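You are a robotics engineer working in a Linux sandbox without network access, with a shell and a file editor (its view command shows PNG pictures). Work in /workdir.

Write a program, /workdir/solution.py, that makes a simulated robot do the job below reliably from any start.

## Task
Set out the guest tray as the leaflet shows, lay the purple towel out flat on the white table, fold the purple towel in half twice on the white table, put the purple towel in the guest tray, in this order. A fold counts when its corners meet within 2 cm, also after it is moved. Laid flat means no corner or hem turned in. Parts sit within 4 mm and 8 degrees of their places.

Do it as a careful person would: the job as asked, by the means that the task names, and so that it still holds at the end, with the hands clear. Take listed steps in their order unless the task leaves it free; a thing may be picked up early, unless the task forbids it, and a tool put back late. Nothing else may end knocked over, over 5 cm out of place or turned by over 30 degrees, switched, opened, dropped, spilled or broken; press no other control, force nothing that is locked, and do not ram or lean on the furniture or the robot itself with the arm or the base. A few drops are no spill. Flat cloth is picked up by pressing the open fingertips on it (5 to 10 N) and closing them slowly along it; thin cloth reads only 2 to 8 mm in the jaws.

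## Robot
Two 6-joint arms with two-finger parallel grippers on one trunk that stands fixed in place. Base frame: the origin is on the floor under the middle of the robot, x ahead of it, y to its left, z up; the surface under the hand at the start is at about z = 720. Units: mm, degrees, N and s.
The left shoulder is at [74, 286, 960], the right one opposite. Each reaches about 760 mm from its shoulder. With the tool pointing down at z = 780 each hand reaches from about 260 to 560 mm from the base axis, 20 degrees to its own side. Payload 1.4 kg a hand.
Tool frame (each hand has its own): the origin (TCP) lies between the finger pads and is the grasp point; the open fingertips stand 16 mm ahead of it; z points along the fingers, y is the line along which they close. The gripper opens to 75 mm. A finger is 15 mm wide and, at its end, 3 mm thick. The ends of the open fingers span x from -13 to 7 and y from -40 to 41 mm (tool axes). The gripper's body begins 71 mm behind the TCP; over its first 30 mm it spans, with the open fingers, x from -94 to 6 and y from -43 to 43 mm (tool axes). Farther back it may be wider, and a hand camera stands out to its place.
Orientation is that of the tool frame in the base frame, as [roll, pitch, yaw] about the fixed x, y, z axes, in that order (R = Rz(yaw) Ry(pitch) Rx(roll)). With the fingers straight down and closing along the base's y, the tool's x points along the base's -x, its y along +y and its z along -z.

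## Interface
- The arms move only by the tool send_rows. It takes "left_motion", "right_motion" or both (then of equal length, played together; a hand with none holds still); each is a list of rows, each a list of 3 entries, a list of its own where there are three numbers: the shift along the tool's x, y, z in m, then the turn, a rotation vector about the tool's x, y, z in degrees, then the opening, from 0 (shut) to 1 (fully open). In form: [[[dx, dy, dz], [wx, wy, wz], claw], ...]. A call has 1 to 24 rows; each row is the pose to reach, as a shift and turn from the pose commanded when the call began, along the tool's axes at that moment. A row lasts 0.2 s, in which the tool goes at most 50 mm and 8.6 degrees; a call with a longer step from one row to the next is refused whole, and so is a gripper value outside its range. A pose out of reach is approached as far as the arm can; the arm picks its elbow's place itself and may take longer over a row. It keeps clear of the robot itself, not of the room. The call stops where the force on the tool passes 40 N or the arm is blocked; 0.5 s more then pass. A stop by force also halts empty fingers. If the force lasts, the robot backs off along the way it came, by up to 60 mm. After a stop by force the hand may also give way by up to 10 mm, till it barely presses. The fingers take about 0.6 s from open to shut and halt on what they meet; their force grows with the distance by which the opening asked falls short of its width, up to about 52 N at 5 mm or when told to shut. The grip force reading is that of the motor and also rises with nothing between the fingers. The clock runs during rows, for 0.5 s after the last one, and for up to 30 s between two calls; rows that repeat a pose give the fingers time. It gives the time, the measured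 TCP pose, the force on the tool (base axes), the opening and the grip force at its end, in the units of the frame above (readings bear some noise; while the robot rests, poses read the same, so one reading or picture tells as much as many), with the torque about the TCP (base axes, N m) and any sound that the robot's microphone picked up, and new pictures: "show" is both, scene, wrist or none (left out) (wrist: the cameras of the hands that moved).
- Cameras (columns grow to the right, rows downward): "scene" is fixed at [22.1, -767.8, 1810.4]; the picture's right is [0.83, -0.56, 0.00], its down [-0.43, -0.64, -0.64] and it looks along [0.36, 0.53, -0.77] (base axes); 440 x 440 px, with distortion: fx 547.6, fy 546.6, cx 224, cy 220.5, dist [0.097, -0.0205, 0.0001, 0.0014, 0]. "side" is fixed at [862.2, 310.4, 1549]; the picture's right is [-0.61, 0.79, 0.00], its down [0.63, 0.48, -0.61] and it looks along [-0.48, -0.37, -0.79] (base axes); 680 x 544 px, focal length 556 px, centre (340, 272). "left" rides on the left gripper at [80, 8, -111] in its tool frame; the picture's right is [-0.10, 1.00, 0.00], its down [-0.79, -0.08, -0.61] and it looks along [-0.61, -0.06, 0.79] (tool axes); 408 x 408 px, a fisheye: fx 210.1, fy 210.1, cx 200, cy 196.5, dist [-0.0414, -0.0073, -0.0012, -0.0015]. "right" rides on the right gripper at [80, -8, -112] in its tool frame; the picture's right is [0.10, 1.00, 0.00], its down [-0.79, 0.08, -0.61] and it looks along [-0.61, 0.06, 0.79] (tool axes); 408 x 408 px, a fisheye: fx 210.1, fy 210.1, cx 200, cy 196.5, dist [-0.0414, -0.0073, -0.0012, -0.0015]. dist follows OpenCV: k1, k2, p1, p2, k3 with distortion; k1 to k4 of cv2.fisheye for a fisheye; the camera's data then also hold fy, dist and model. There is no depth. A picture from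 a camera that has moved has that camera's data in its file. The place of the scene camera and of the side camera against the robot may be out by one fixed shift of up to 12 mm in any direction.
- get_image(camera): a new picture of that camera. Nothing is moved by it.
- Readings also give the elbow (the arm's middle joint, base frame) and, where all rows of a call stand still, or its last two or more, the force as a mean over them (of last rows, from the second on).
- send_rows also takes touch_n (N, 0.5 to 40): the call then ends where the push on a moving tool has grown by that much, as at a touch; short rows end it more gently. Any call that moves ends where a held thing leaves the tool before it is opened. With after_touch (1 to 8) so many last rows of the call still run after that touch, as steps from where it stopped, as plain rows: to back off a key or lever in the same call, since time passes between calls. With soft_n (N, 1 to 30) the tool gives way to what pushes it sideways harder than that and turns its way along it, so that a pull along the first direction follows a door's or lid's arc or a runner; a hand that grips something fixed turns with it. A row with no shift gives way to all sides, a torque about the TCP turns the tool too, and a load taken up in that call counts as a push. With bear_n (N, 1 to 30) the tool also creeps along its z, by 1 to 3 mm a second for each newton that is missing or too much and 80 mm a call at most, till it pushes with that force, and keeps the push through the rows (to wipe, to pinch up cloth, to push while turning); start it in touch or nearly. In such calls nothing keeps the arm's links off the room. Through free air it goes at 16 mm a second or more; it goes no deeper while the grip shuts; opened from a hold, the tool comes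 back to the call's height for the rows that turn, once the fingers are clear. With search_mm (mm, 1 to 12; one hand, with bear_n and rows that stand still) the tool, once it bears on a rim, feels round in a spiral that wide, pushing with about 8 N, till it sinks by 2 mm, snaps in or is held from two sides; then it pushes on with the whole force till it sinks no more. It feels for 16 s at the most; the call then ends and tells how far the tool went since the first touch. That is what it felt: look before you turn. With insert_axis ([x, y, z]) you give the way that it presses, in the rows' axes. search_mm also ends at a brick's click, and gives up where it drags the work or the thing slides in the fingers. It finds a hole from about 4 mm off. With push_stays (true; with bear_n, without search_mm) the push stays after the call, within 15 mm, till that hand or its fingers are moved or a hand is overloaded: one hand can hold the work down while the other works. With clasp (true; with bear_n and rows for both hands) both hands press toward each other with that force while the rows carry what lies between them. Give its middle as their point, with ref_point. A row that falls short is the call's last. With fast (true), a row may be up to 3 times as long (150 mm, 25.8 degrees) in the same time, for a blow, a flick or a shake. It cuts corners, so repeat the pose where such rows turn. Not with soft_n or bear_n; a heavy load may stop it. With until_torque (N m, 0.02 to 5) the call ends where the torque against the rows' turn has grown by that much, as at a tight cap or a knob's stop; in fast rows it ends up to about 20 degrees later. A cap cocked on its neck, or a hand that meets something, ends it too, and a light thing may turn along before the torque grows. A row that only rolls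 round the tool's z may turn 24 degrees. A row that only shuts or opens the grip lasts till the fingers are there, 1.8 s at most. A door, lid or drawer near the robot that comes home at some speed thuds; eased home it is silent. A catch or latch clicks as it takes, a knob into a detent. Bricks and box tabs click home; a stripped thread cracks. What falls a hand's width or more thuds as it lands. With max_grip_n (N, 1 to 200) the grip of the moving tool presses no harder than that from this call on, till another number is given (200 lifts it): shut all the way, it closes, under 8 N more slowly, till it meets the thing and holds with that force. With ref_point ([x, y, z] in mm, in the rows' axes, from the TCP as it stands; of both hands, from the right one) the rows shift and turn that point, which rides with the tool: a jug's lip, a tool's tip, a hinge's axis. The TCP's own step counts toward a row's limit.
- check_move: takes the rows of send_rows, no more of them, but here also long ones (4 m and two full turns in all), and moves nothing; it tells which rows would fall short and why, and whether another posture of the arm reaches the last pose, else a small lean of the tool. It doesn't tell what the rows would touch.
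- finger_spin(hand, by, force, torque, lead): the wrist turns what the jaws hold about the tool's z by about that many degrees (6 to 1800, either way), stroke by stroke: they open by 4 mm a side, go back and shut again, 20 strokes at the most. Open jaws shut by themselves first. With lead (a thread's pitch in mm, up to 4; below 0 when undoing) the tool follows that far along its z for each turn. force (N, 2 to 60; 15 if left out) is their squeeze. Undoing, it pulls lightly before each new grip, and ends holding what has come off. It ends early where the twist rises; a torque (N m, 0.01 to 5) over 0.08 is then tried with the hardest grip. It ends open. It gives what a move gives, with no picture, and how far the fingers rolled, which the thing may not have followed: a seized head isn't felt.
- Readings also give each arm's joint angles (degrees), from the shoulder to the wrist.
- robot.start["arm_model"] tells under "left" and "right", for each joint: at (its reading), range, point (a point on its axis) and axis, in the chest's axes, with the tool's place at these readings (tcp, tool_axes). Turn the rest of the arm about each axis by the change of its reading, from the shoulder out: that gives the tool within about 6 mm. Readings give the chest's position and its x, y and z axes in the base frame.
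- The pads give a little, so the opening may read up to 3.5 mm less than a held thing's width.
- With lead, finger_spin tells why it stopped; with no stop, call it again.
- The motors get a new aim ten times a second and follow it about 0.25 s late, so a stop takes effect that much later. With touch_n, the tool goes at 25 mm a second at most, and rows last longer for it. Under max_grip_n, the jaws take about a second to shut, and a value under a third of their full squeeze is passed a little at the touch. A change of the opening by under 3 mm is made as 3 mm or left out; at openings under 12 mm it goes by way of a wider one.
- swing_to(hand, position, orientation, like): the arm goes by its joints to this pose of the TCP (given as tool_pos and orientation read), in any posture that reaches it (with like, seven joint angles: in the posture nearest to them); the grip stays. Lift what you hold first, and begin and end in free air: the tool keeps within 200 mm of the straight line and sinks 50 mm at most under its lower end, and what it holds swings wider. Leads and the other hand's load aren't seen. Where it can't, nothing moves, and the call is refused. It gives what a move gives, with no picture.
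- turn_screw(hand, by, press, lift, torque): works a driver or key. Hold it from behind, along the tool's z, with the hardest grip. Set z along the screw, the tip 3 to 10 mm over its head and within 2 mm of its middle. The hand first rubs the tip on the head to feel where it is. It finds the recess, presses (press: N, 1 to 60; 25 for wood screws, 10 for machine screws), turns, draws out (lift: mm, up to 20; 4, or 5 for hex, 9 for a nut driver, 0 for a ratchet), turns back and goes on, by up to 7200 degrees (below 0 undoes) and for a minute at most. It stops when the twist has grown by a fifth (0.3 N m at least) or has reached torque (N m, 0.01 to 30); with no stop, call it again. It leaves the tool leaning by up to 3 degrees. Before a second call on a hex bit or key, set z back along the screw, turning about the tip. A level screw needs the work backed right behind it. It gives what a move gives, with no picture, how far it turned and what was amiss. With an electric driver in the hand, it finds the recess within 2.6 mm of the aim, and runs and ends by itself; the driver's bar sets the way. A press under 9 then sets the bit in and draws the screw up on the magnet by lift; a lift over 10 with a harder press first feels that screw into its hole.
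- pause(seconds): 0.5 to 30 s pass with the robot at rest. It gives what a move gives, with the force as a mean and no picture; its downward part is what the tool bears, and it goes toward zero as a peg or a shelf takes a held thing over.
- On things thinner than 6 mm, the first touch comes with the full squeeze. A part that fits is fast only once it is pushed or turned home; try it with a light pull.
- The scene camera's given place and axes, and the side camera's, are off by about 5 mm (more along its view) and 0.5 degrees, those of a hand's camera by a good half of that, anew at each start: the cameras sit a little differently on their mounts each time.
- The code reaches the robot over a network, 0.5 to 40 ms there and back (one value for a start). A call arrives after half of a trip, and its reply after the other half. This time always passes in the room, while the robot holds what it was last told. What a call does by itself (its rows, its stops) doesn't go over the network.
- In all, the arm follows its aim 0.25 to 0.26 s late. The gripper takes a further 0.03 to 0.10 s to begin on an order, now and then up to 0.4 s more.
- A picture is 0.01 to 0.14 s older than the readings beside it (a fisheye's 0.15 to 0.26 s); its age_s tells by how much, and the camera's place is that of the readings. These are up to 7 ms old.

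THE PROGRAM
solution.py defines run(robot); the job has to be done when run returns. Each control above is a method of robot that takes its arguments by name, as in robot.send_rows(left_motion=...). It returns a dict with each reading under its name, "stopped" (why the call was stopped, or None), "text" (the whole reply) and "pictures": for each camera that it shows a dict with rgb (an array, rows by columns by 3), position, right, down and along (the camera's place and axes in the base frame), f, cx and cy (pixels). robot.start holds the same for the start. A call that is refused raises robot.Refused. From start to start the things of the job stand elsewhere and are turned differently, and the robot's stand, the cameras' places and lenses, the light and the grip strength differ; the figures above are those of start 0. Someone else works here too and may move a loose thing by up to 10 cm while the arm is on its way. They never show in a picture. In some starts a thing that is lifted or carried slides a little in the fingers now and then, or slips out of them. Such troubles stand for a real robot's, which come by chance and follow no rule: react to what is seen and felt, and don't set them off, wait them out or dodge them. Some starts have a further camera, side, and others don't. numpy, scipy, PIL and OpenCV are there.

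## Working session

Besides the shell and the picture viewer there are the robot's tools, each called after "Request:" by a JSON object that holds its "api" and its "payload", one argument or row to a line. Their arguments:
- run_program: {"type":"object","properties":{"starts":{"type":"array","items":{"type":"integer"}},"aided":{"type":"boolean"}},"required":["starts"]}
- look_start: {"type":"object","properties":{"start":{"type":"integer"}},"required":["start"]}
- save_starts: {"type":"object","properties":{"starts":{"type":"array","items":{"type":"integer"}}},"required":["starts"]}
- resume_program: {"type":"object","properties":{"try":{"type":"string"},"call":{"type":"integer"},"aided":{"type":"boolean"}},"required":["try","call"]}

Start 0 reads:
clock: 0.0
left_tool_pos: [271.9, 33.4, 946.5]
left_orientation: [-179.9, 0.5, 179.6]
left_force: [0.1, -0.1, -0.2]
left_wrist_torque: [-0.02, -0.01, 0.04]
left_gripper_width: 75.1
left_grasp_force: 0.1
left_joint angles: [46.4, 21.4, 0.0, 86.6, 71.6, 90.3, 46.0]
left_elbow: [140.1, 215.9, 1206.0]
right_tool_pos: [362.6, -308.6, 945.9]
right_orientation: [179.6, 0.2, -179.4]
right_force: [0.1, -0.2, -0.8]
right_wrist_torque: [-0.05, 0.03, -0.01]
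right_gripper_width: 75.1
right_grasp_force: 0.2
right_joint angles: [-1.5, 16.6, 0.0, 93.3, 70.0, 89.6, -2.2]
right_elbow: [154.9, -302.1, 1213.2]
chest position: [0.3, -0.0, 960.0]
chest axes: [[1.0, 0.0, 0.0], [0.0, 1.0, 0.0], [0.0, 0.0, 1.0]]
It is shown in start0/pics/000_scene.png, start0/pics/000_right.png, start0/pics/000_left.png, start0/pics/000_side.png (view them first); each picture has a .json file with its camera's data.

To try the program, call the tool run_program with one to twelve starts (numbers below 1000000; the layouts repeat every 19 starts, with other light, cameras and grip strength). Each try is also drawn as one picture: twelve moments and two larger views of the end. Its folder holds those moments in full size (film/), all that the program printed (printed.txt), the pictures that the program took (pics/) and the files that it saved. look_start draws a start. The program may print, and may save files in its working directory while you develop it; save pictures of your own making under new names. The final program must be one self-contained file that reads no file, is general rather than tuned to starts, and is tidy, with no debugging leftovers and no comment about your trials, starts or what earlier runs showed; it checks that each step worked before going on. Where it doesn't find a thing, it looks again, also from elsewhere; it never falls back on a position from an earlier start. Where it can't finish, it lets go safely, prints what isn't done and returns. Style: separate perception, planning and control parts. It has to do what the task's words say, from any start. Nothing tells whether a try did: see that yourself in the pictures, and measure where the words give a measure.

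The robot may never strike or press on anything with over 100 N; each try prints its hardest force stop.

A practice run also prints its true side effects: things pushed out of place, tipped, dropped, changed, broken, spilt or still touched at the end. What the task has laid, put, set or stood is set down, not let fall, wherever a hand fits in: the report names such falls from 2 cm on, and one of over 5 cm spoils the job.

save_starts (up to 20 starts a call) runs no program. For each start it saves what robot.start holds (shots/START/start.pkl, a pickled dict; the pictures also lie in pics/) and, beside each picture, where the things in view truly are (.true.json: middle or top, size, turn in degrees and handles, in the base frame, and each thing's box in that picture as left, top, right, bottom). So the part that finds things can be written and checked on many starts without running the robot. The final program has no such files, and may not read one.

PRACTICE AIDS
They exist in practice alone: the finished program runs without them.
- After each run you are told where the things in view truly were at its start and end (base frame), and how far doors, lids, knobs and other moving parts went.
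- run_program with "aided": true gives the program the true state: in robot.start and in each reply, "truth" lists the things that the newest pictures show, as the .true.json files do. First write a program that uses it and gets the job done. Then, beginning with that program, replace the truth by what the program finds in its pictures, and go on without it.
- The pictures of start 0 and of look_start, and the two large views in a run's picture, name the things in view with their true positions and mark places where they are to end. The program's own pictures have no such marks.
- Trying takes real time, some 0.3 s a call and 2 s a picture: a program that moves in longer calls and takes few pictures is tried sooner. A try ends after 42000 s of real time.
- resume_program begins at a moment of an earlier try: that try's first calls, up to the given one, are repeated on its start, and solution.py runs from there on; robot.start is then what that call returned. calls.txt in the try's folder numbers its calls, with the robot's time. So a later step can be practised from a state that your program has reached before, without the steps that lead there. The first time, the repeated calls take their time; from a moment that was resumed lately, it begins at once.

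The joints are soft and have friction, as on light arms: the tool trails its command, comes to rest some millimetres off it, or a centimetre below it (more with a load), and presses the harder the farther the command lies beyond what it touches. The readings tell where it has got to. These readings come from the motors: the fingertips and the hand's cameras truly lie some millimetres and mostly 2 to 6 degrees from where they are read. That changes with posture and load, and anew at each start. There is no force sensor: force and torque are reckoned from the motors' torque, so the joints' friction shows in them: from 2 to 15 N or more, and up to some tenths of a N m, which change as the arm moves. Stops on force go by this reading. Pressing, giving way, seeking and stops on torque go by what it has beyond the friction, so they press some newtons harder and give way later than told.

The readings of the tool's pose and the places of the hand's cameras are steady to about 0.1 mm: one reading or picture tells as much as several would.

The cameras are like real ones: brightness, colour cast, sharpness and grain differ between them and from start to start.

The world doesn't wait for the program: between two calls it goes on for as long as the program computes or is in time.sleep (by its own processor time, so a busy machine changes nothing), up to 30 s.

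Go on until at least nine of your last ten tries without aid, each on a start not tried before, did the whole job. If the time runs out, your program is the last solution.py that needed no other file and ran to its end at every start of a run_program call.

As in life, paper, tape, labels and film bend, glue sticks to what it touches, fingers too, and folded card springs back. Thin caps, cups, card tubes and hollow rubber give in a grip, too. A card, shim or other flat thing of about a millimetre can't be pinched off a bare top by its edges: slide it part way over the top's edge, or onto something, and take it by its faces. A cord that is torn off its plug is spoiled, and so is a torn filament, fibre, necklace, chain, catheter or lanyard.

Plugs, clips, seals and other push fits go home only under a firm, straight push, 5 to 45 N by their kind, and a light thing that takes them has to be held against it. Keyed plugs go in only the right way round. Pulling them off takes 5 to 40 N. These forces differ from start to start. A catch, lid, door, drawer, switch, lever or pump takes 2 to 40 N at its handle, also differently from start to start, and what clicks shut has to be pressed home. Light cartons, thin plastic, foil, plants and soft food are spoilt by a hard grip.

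```bash
cd /workdir; ls -laR . | head -60; nproc; free -g; python3 -c "import sys,numpy,scipy,cv2;print(sys.version,numpy.__version__,scipy.__version__,cv2.__version__)"
```

```text
.:
total 16
drwxr-xr-x  4 agent agent 4096 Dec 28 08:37 .
drwxr-xr-x 22 root  root  4096 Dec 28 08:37 ..
drwxr-xr-x  2 agent agent 4096 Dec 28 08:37 pics
drwxr-xr-x  3 agent agent 4096 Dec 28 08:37 start0

./pics:
total 8
drwxr-xr-x 2 agent agent 4096 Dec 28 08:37 .
drwxr-xr-x 4 agent agent 4096 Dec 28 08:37 ..

./start0:
total 12
drwxr-xr-x 3 agent agent 4096 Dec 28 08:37 .
drwxr-xr-x 4 agent agent 4096 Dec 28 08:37 ..
drwxr-xr-x 2 agent agent 4096 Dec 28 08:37 pics

./start0/pics:
total 1408
drwxr-xr-x 2 agent agent   4096 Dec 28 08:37 .
drwxr-xr-x 3 agent agent   4096 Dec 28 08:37 ..
-rw-r--r-- 1 agent agent    274 Jan  1  1970 000_left.json
-rw-r--r-- 1 agent agent 256197 Jan  1  1970 000_left.png
-rw-r--r-- 1 agent agent    273 Jan  1  1970 000_right.json
-rw-r--r-- 1 agent agent 259670 Jan  1  1970 000_right.png
-rw-r--r-- 1 agent agent    272 Jan  1  1970 000_scene.json
-rw-r--r-- 1 agent agent 325087 Jan  1  1970 000_scene.png
-rw-r--r-- 1 agent agent    195 Jan  1  1970 000_side.json
-rw-r--r-- 1 agent agent 569192 Jan  1  1970 000_side.png
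2
               total        used        free      shared  buff/cache   available
Mem:               3           0           3           0           0           3
Swap:              0           0           0
3.13.15 (main, Aug  5 2026, 12:25:43) [GCC 15.3.0] 2.3.5 1.16.1 4.12.0
```

View /workdir/start0/pics/000_scene.png

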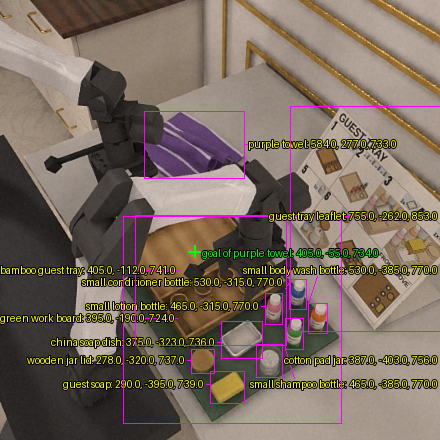

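View /workdir/start0/pics/000_side.png

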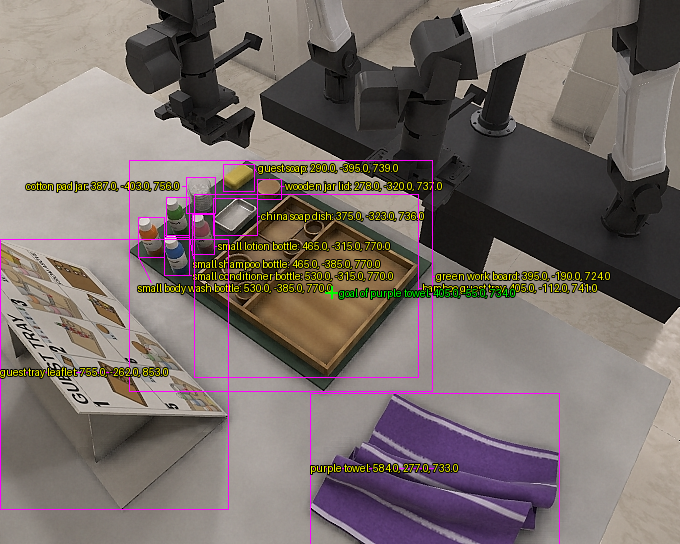

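View /workdir/start0/pics/000_left.png

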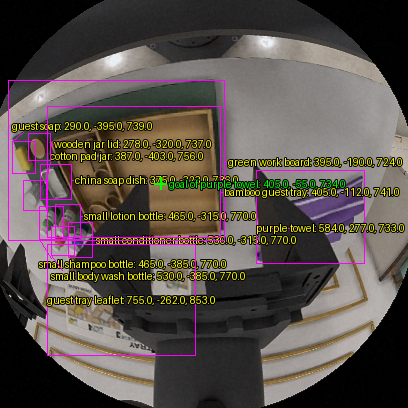

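View /workdir/start0/pics/000_right.png

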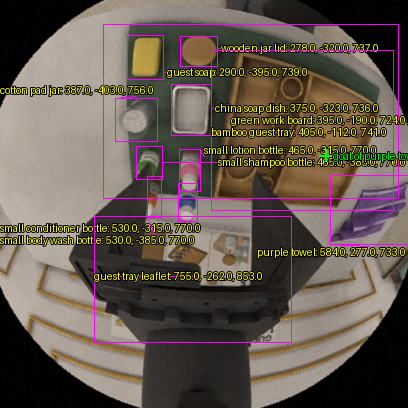

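Request:
{"api": "save_starts", "payload": {
  "starts": [0,1,2,3,4,5,6,7,8,9,10,11,12,13,14,15,16,17,18]
}}

```text
shots/0: start.pkl, pics/000_scene.true.json, pics/000_right.true.json, pics/000_left.true.json, pics/000_side.true.json
shots/1: start.pkl, pics/000_scene.true.json, pics/000_right.true.json, pics/000_left.true.json, pics/000_side.true.json
shots/2: start.pkl, pics/000_scene.true.json, pics/000_right.true.json, pics/000_left.true.json, pics/000_side.true.json
shots/3: start.pkl, pics/000_scene.true.json, pics/000_right.true.json, pics/000_left.true.json, pics/000_side.true.json
shots/4: start.pkl, pics/000_scene.true.json, pics/000_right.true.json, pics/000_left.true.json, pics/000_side.true.json
shots/5: start.pkl, pics/000_scene.true.json, pics/000_right.true.json, pics/000_left.true.json, pics/000_side.true.json
shots/6: start.pkl, pics/000_scene.true.json, pics/000_right.true.json, pics/000_left.true.json, pics/000_side.true.json
shots/7: start.pkl, pics/000_scene.true.json, pics/000_right.true.json, pics/000_left.true.json, pics/000_side.true.json
shots/8: start.pkl, pics/000_scene.true.json, pics/000_right.true.json, pics/000_left.true.json, pics/000_side.true.json
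shots/9: start.pkl, pics/000_scene.true.json, pics/000_right.true.json, pics/000_left.true.json, pics/000_side.true.json
shots/10: start.pkl, pics/000_scene.true.json, pics/000_right.true.json, pics/000_left.true.json, pics/000_side.true.json
shots/11: start.pkl, pics/000_scene.true.json, pics/000_right.true.json, pics/000_left.true.json, pics/000_side.true.json
shots/12: start.pkl, pics/000_scene.true.json, pics/000_right.true.json, pics/000_left.true.json, pics/000_side.true.json
shots/13: start.pkl, pics/000_scene.true.json, pics/000_right.true.json, pics/000_left.true.json, pics/000_side.true.json
shots/14: start.pkl, pics/000_scene.true.json, pics/000_right.true.json, pics/000_left.true.json, pics/000_side.true.json
shots/15: start.pkl, pics/000_scene.true.json, pics/000_right.true.json, pics/000_left.true.json, pics/000_side.true.json
shots/16: start.pkl, pics/000_scene.true.json, pics/000_right.true.json, pics/000_left.true.json, pics/000_side.true.json
shots/17: start.pkl, pics/000_scene.true.json, pics/000_right.true.json, pics/000_left.true.json, pics/000_side.true.json
shots/18: start.pkl, pics/000_scene.true.json, pics/000_right.true.json, pics/000_left.true.json, pics/000_side.true.json
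```

```bash
cd /workdir; cat start0/pics/*.json; ls shots shots/0 shots/0/pics; pip list 2>/dev/null
```

```text
{"position": [190.3, 41.7, 1057.2], "right": [0.1015, 0.9948, -0.0005], "down": [0.781, -0.0794, 0.6195], "along": [0.6162, -0.0632, -0.785], "f": 210.1, "cx": 200.0, "cy": 196.5, "fy": 210.1, "dist": [-0.0414, -0.0073, -0.0012, -0.0015], "model": "fisheye", "age_s": 0.217}{"position": [283.2, -317.1, 1057.2], "right": [-0.1114, 0.9937, 0.0062], "down": [0.784, 0.084, 0.615], "along": [0.6106, 0.0733, -0.7885], "f": 210.1, "cx": 200.0, "cy": 196.5, "fy": 210.1, "dist": [-0.0414, -0.0073, -0.0012, -0.0015], "model": "fisheye", "age_s": 0.209}{"position": [22.1, -767.8, 1810.4], "right": [0.831, -0.5562, 0.0], "down": [-0.4262, -0.6368, -0.6425], "along": [0.3574, 0.5339, -0.7663], "f": 547.6, "cx": 224.0, "cy": 220.5, "fy": 546.6, "dist": [0.097, -0.0205, 0.0001, 0.0014, 0], "model": "radial", "age_s": 0.068}{"position": [862.2, 310.4, 1549.0], "right": [-0.6099, 0.7925, 0.0], "down": [0.6269, 0.4825, -0.6118], "along": [-0.4848, -0.3731, -0.7911], "f": 555.8, "cx": 340.0, "cy": 272.0, "age_s": 0.09}shots:
0
1
10
11
12
13
14
15
16
17
18
2
3
4
5
6
7
8
9

shots/0:
pics
start.pkl

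shots/0/pics:
000_left.json
000_left.png
000_left.true.json
000_right.json
000_right.png
000_right.true.json
000_scene.json
000_scene.png
000_scene.true.json
000_side.json
000_side.png
000_side.true.json
```

```bash
cd /workdir; cat shots/0/pics/000_scene.true.json; echo; python3 -c "
import pickle
s=pickle.load(open('shots/0/start.pkl','rb'))
for k,v in s.items():
    if k=='pictures':
        for c,p in v.items(): print(c,{a:(b if a!='rgb' else b.shape) for a,b in p.items()})
    else: print(k,':',v)
"; ls shots/*/pics/*side.png
```

```text
{"time_s": 0.0, "things": [{"name": "small shampoo bottle", "centre": [465.0, -385.0, 770.0], "size": [31.0, 31.0, 85.0], "yaw": -83.0, "tilt": 0, "foot_top_z": [728.0, 813.0], "box": [285, 318, 303, 349]}, {"name": "small conditioner bottle", "centre": [530.0, -315.0, 770.0], "size": [31.0, 31.0, 85.0], "yaw": -84.0, "tilt": 0, "foot_top_z": [728.0, 813.0], "box": [289, 279, 306, 309]}, {"name": "small body wash bottle", "centre": [530.0, -385.0, 770.0], "size": [31.0, 31.0, 85.0], "yaw": -97.0, "tilt": 0, "foot_top_z": [728.0, 813.0], "box": [308, 303, 327, 333]}, {"name": "small lotion bottle", "centre": [465.0, -315.0, 770.0], "size": [31.0, 31.0, 85.0], "yaw": -97.0, "tilt": 0, "foot_top_z": [728.0, 813.0], "box": [265, 293, 282, 324]}, {"name": "china soap dish", "centre": [375.0, -323.0, 736.0], "size": [55.0, 79.0, 16.0], "yaw": -88.0, "tilt": 0, "foot_top_z": [728.0, 744.0], "box": [221, 321, 262, 358]}, {"name": "guest soap", "centre": [290.0, -395.0, 739.0], "size": [38.0, 62.0, 23.0], "yaw": -92.0, "tilt": 0, "foot_top_z": [728.0, 751.0], "box": [210, 371, 244, 403]}, {"name": "cotton pad jar", "centre": [387.0, -403.0, 756.0], "size": [48.0, 48.0, 56.0], "yaw": -90.0, "tilt": 0, "foot_top_z": [728.0, 784.0], "box": [256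, 344, 282, 378]}, {"name": "wooden jar lid", "centre": [278.0, -320.0, 737.0], "size": [49.0, 49.0, 18.0], "yaw": -88.0, "tilt": 0, "foot_top_z": [728.0, 746.0], "box": [191, 349, 214, 373]}, {"name": "purple towel", "centre": [584.0, 277.0, 733.0], "corners": [[427.0, 391.0, 725.0], [495.0, 143.0, 723.0], [713.0, 147.0, 727.0], [669.0, 414.0, 723.0]], "top_z": 763.0, "own_corners": [[713.0, 147.0, 727.0], [669.0, 414.0, 723.0], [427.0, 391.0, 725.0], [495.0, 143.0, 723.0]], "lies_open": 0.53, "box": [144, 111, 244, 178]}, {"name": "white table", "top": [615.0, -260.0, 720.0], "size": [1480.0, 820.0], "yaw": -90.0}, {"name": "guest tray", "top": [405.0, -55.0, 734.0], "size": [180.0, 256.0], "yaw": -90.0}, {"name": "green work board", "centre": [395.0, -190.0, 724.0], "size": [480.0, 330.0, 8.0], "yaw": -90.0, "tilt": 0, "foot_top_z": [720.0, 728.0], "box": [123, 216, 341, 423]}, {"name": "bamboo guest tray", "centre": [405.0, -112.0, 741.0], "size": [306.0, 268.0, 26.0], "yaw": -90.0, "tilt": 0, "foot_top_z": [728.0, 754.0], "box": [135, 215, 286, 345]}, {"name": "guest tray leaflet", "centre": [755.0, -262.0, 853.0], "size": [420.0, 193.0, 265.0], "yaw": -97.0, "tilt": 0, "foot_top_z": [720.0, 985.0], "box": [290, 106, 451, 331]}]}
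stopped : None
text : clock: 0.0
left_tool_pos: [271.9, 33.4, 946.5]
left_orientation: [-179.9, 0.5, 179.6]
left_force: [0.1, -0.1, -0.2]
left_wrist_torque: [-0.02, -0.01, 0.04]
left_gripper_width: 75.1
left_grasp_force: 0.1
left_joint angles: [46.4, 21.4, 0.0, 86.6, 71.6, 90.3, 46.0]
left_elbow: [140.1, 215.9, 1206.0]
right_tool_pos: [362.6, -308.6, 945.9]
right_orientation: [179.6, 0.2, -179.4]
right_force: [0.1, -0.2, -0.8]
right_wrist_torque: [-0.05, 0.03, -0.01]
right_gripper_width: 75.1
right_grasp_force: 0.2
right_joint angles: [-1.5, 16.6, 0.0, 93.3, 70.0, 89.6, -2.2]
right_elbow: [154.9, -302.1, 1213.2]
chest position: [0.3, -0.0, 960.0]
chest axes: [[1.0, 0.0, 0.0], [0.0, 1.0, 0.0], [0.0, 0.0, 1.0]]
clock : 0.0
left_tool_pos : [271.9, 33.4, 946.5]
left_orientation : [-179.9, 0.5, 179.6]
left_force : [0.1, -0.1, -0.2]
left_wrist_torque : [-0.02, -0.01, 0.04]
left_gripper_width : 75.1
left_grasp_force : 0.1
left_joint angles : [46.4, 21.4, 0.0, 86.6, 71.6, 90.3, 46.0]
left_elbow : [140.1, 215.9, 1206.0]
right_tool_pos : [362.6, -308.6, 945.9]
right_orientation : [179.6, 0.2, -179.4]
right_force : [0.1, -0.2, -0.8]
right_wrist_torque : [-0.05, 0.03, -0.01]
right_gripper_width : 75.1
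right_grasp_force : 0.2
right_joint angles : [-1.5, 16.6, 0.0, 93.3, 70.0, 89.6, -2.2]
right_elbow : [154.9, -302.1, 1213.2]
chest position : [0.3, -0.0, 960.0]
chest axes : [[1.0, 0.0, 0.0], [0.0, 1.0, 0.0], [0.0, 0.0, 1.0]]
scene {'position': array([  22.1, -767.8, 1810.4]), 'right': array([ 0.831 , -0.5562,  0.    ]), 'down': array([-0.4262, -0.6368, -0.6425]), 'along': array([ 0.3574,  0.5339, -0.7663]), 'f': 547.6, 'cx': 224.0, 'cy': 220.5, 'fy': 546.6, 'dist': array([ 0.097 , -0.0205,  0.0001,  0.0014,  0.    ]), 'model': 'radial', 'age_s': 0.068, 'rgb': (440, 440, 3)}
right {'position': array([ 283.2, -317.1, 1057.2]), 'right': array([-0.1114,  0.9937,  0.0062]), 'down': array([0.784, 0.084, 0.615]), 'along': array([ 0.6106,  0.0733, -0.7885]), 'f': 210.1, 'cx': 200.0, 'cy': 196.5, 'fy': 210.1, 'dist': array([-0.0414, -0.0073, -0.0012, -0.0015]), 'model': 'fisheye', 'age_s': 0.209, 'rgb': (408, 408, 3)}
left {'position': array([ 190.3,   41.7, 1057.2]), 'right': array([ 1.015e-01,  9.948e-01, -5.000e-04]), 'down': array([ 0.781 , -0.0794,  0.6195]), 'along': array([ 0.6162, -0.0632, -0.785 ]), 'f': 210.1, 'cx': 200.0, 'cy': 196.5, 'fy': 210.1, 'dist': array([-0.0414, -0.0073, -0.0012, -0.0015]), 'model': 'fisheye', 'age_s': 0.217, 'rgb': (408, 408, 3)}
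side {'position': array([ 862.2,  310.4, 1549. ]), 'right': array([-0.6099,  0.7925,  0.    ]), 'down': array([ 0.6269,  0.4825, -0.6118]), 'along': array([-0.4848, -0.3731, -0.7911]), 'f': 555.8, 'cx': 340.0, 'cy': 272.0, 'age_s': 0.09, 'rgb': (544, 680, 3)}
arm_model : {'left': {'at': [46.35, 21.39, 0.0, 86.6, 71.59, 90.35, 45.99], 'range': [[-148.0, 173.0], [-88.0, 118.0], [0.0, 0.0], [2.0, 175.0], [-88.0, 88.0], [2.0, 178.0], [-118.0, 118.0]], 'point': [[60.0, 300.0, -40.9], [73.8, 285.5, 0.0], [73.8, 285.5, 0.0], [140.3, 215.8, 245.8], [313.9, 33.8, 227.2], [341.5, 4.8, 153.5], [314.6, 33.4, 117.9]], 'axis': [[0.0, 0.0, -1.0], [0.7236, 0.6902, 0.0], [0.0, 0.0, 0.0], [0.7236, 0.6902, 0.0], [0.7236, 0.6902, 0.0], [0.6902, -0.7236, 0.0073], [-0.0094, 0.0011, 1.0]], 'slides': [False, False, False, False, False, False, False], 'tcp': [271.8, 33.5, -13.5], 'tool_axes': [[-0.9999, 0.0063, -0.0094], [0.0063, 1.0, -0.001], [0.0094, -0.0011, -1.0]]}, 'right': {'at': [-1.52, 16.56, 0.0, 93.28, 70.01, 89.59, -2.17], 'range': [[-148.0, 173.0], [-88.0, 118.0], [0.0, 0.0], [2.0, 175.0], [-88.0, 88.0], [2.0, 178.0], [-118.0, 118.0]], 'point': [[60.0, -300.0, -40.9], [80.0, -300.5, 0.0], [80.0, -300.5, 0.0], [155.2, -302.5, 253.1], [405.9, -309.1, 226.3], [445.6, -310.2, 152.4], [406.2, -308.9, 117.0]], 'axis': [[0.0, 0.0, 1.0], [0.0265, 0.9997, 0.0], [0.0, 0.0, 0.0], [0.0265, 0.9997, 0.0], [0.0265, 0.9997, 0.0], [-0.9996, 0.0265, -0.0026], [0.0028, 0.0072, -1.0]], 'slides': [False, False, False, False, False, False, False], 'tcp': [362.6, -308.5, -14.1], 'tool_axes': [[-0.9999, -0.0113, -0.0029], [-0.0114, 0.9999, 0.0071], [0.0028, 0.0072, -1.0]]}}
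shots/0/pics/000_side.png
shots/1/pics/000_side.png
shots/10/pics/000_side.png
shots/11/pics/000_side.png
shots/12/pics/000_side.png
shots/13/pics/000_side.png
shots/14/pics/000_side.png
shots/15/pics/000_side.png
shots/16/pics/000_side.png
shots/17/pics/000_side.png
shots/18/pics/000_side.png
shots/2/pics/000_side.png
shots/3/pics/000_side.png
shots/4/pics/000_side.png
shots/5/pics/000_side.png
shots/6/pics/000_side.png
shots/7/pics/000_side.png
shots/8/pics/000_side.png
shots/9/pics/000_side.png
```

```bash
cd /workdir; mkdir -p tmp; cat > tools_mont.py <<'E'
import sys,cv2,numpy as np
def mont(files,out,cols,scale=1.0,labels=None):
    ims=[cv2.imread(f) if isinstance(f,str) else f for f in files]
    ims=[cv2.resize(i,None,fx=scale,fy=scale,interpolation=cv2.INTER_CUBIC if scale>1 else cv2.INTER_AREA) for i in ims]
    h=max(i.shape[0] for i in ims);w=max(i.shape[1] for i in ims)
    rows=(len(ims)+cols-1)//cols
    M=np.zeros((rows*h,cols*w,3),np.uint8)
    for k,i in enumerate(ims):
        r,c=divmod(k,cols);M[r*h:r*h+i.shape[0],c*w:c*w+i.shape[1]]=i
        if labels: cv2.putText(M,str(labels[k]),(c*w+4,r*h+16),0,0.55,(0,255,255),2)
    cv2.imwrite(out,M)
if __name__=='__main__':
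    out=sys.argv[1];cols=int(sys.argv[2]);sc=float(sys.argv[3]);fs=sys.argv[4:]
    mont(fs,out,cols,sc,[f.split('/')[-1][:-4] if 'shots' not in f else f.split('/')[1] for f in fs])
E
python3 tools_mont.py tmp/scene_a.png 4 1 $(for i in 0 1 2 3 4 5 6 7 8 9 10 11; do echo shots/$i/pics/000_scene.png; done)
python3 tools_mont.py tmp/scene_b.png 4 1 $(for i in 12 13 14 15 16 17 18; do echo shots/$i/pics/000_scene.png; done)
python3 tools_mont.py tmp/side_a.png 3 0.9 $(for i in 0 1 2 3 4 5 6 7 8; do echo shots/$i/pics/000_side.png; done)
python3 tools_mont.py tmp/side_b.png 3 0.9 $(for i in 9 10 11 12 13 14 15 16 17 18; do echo shots/$i/pics/000_side.png; done)

```

```text
(no output)
```

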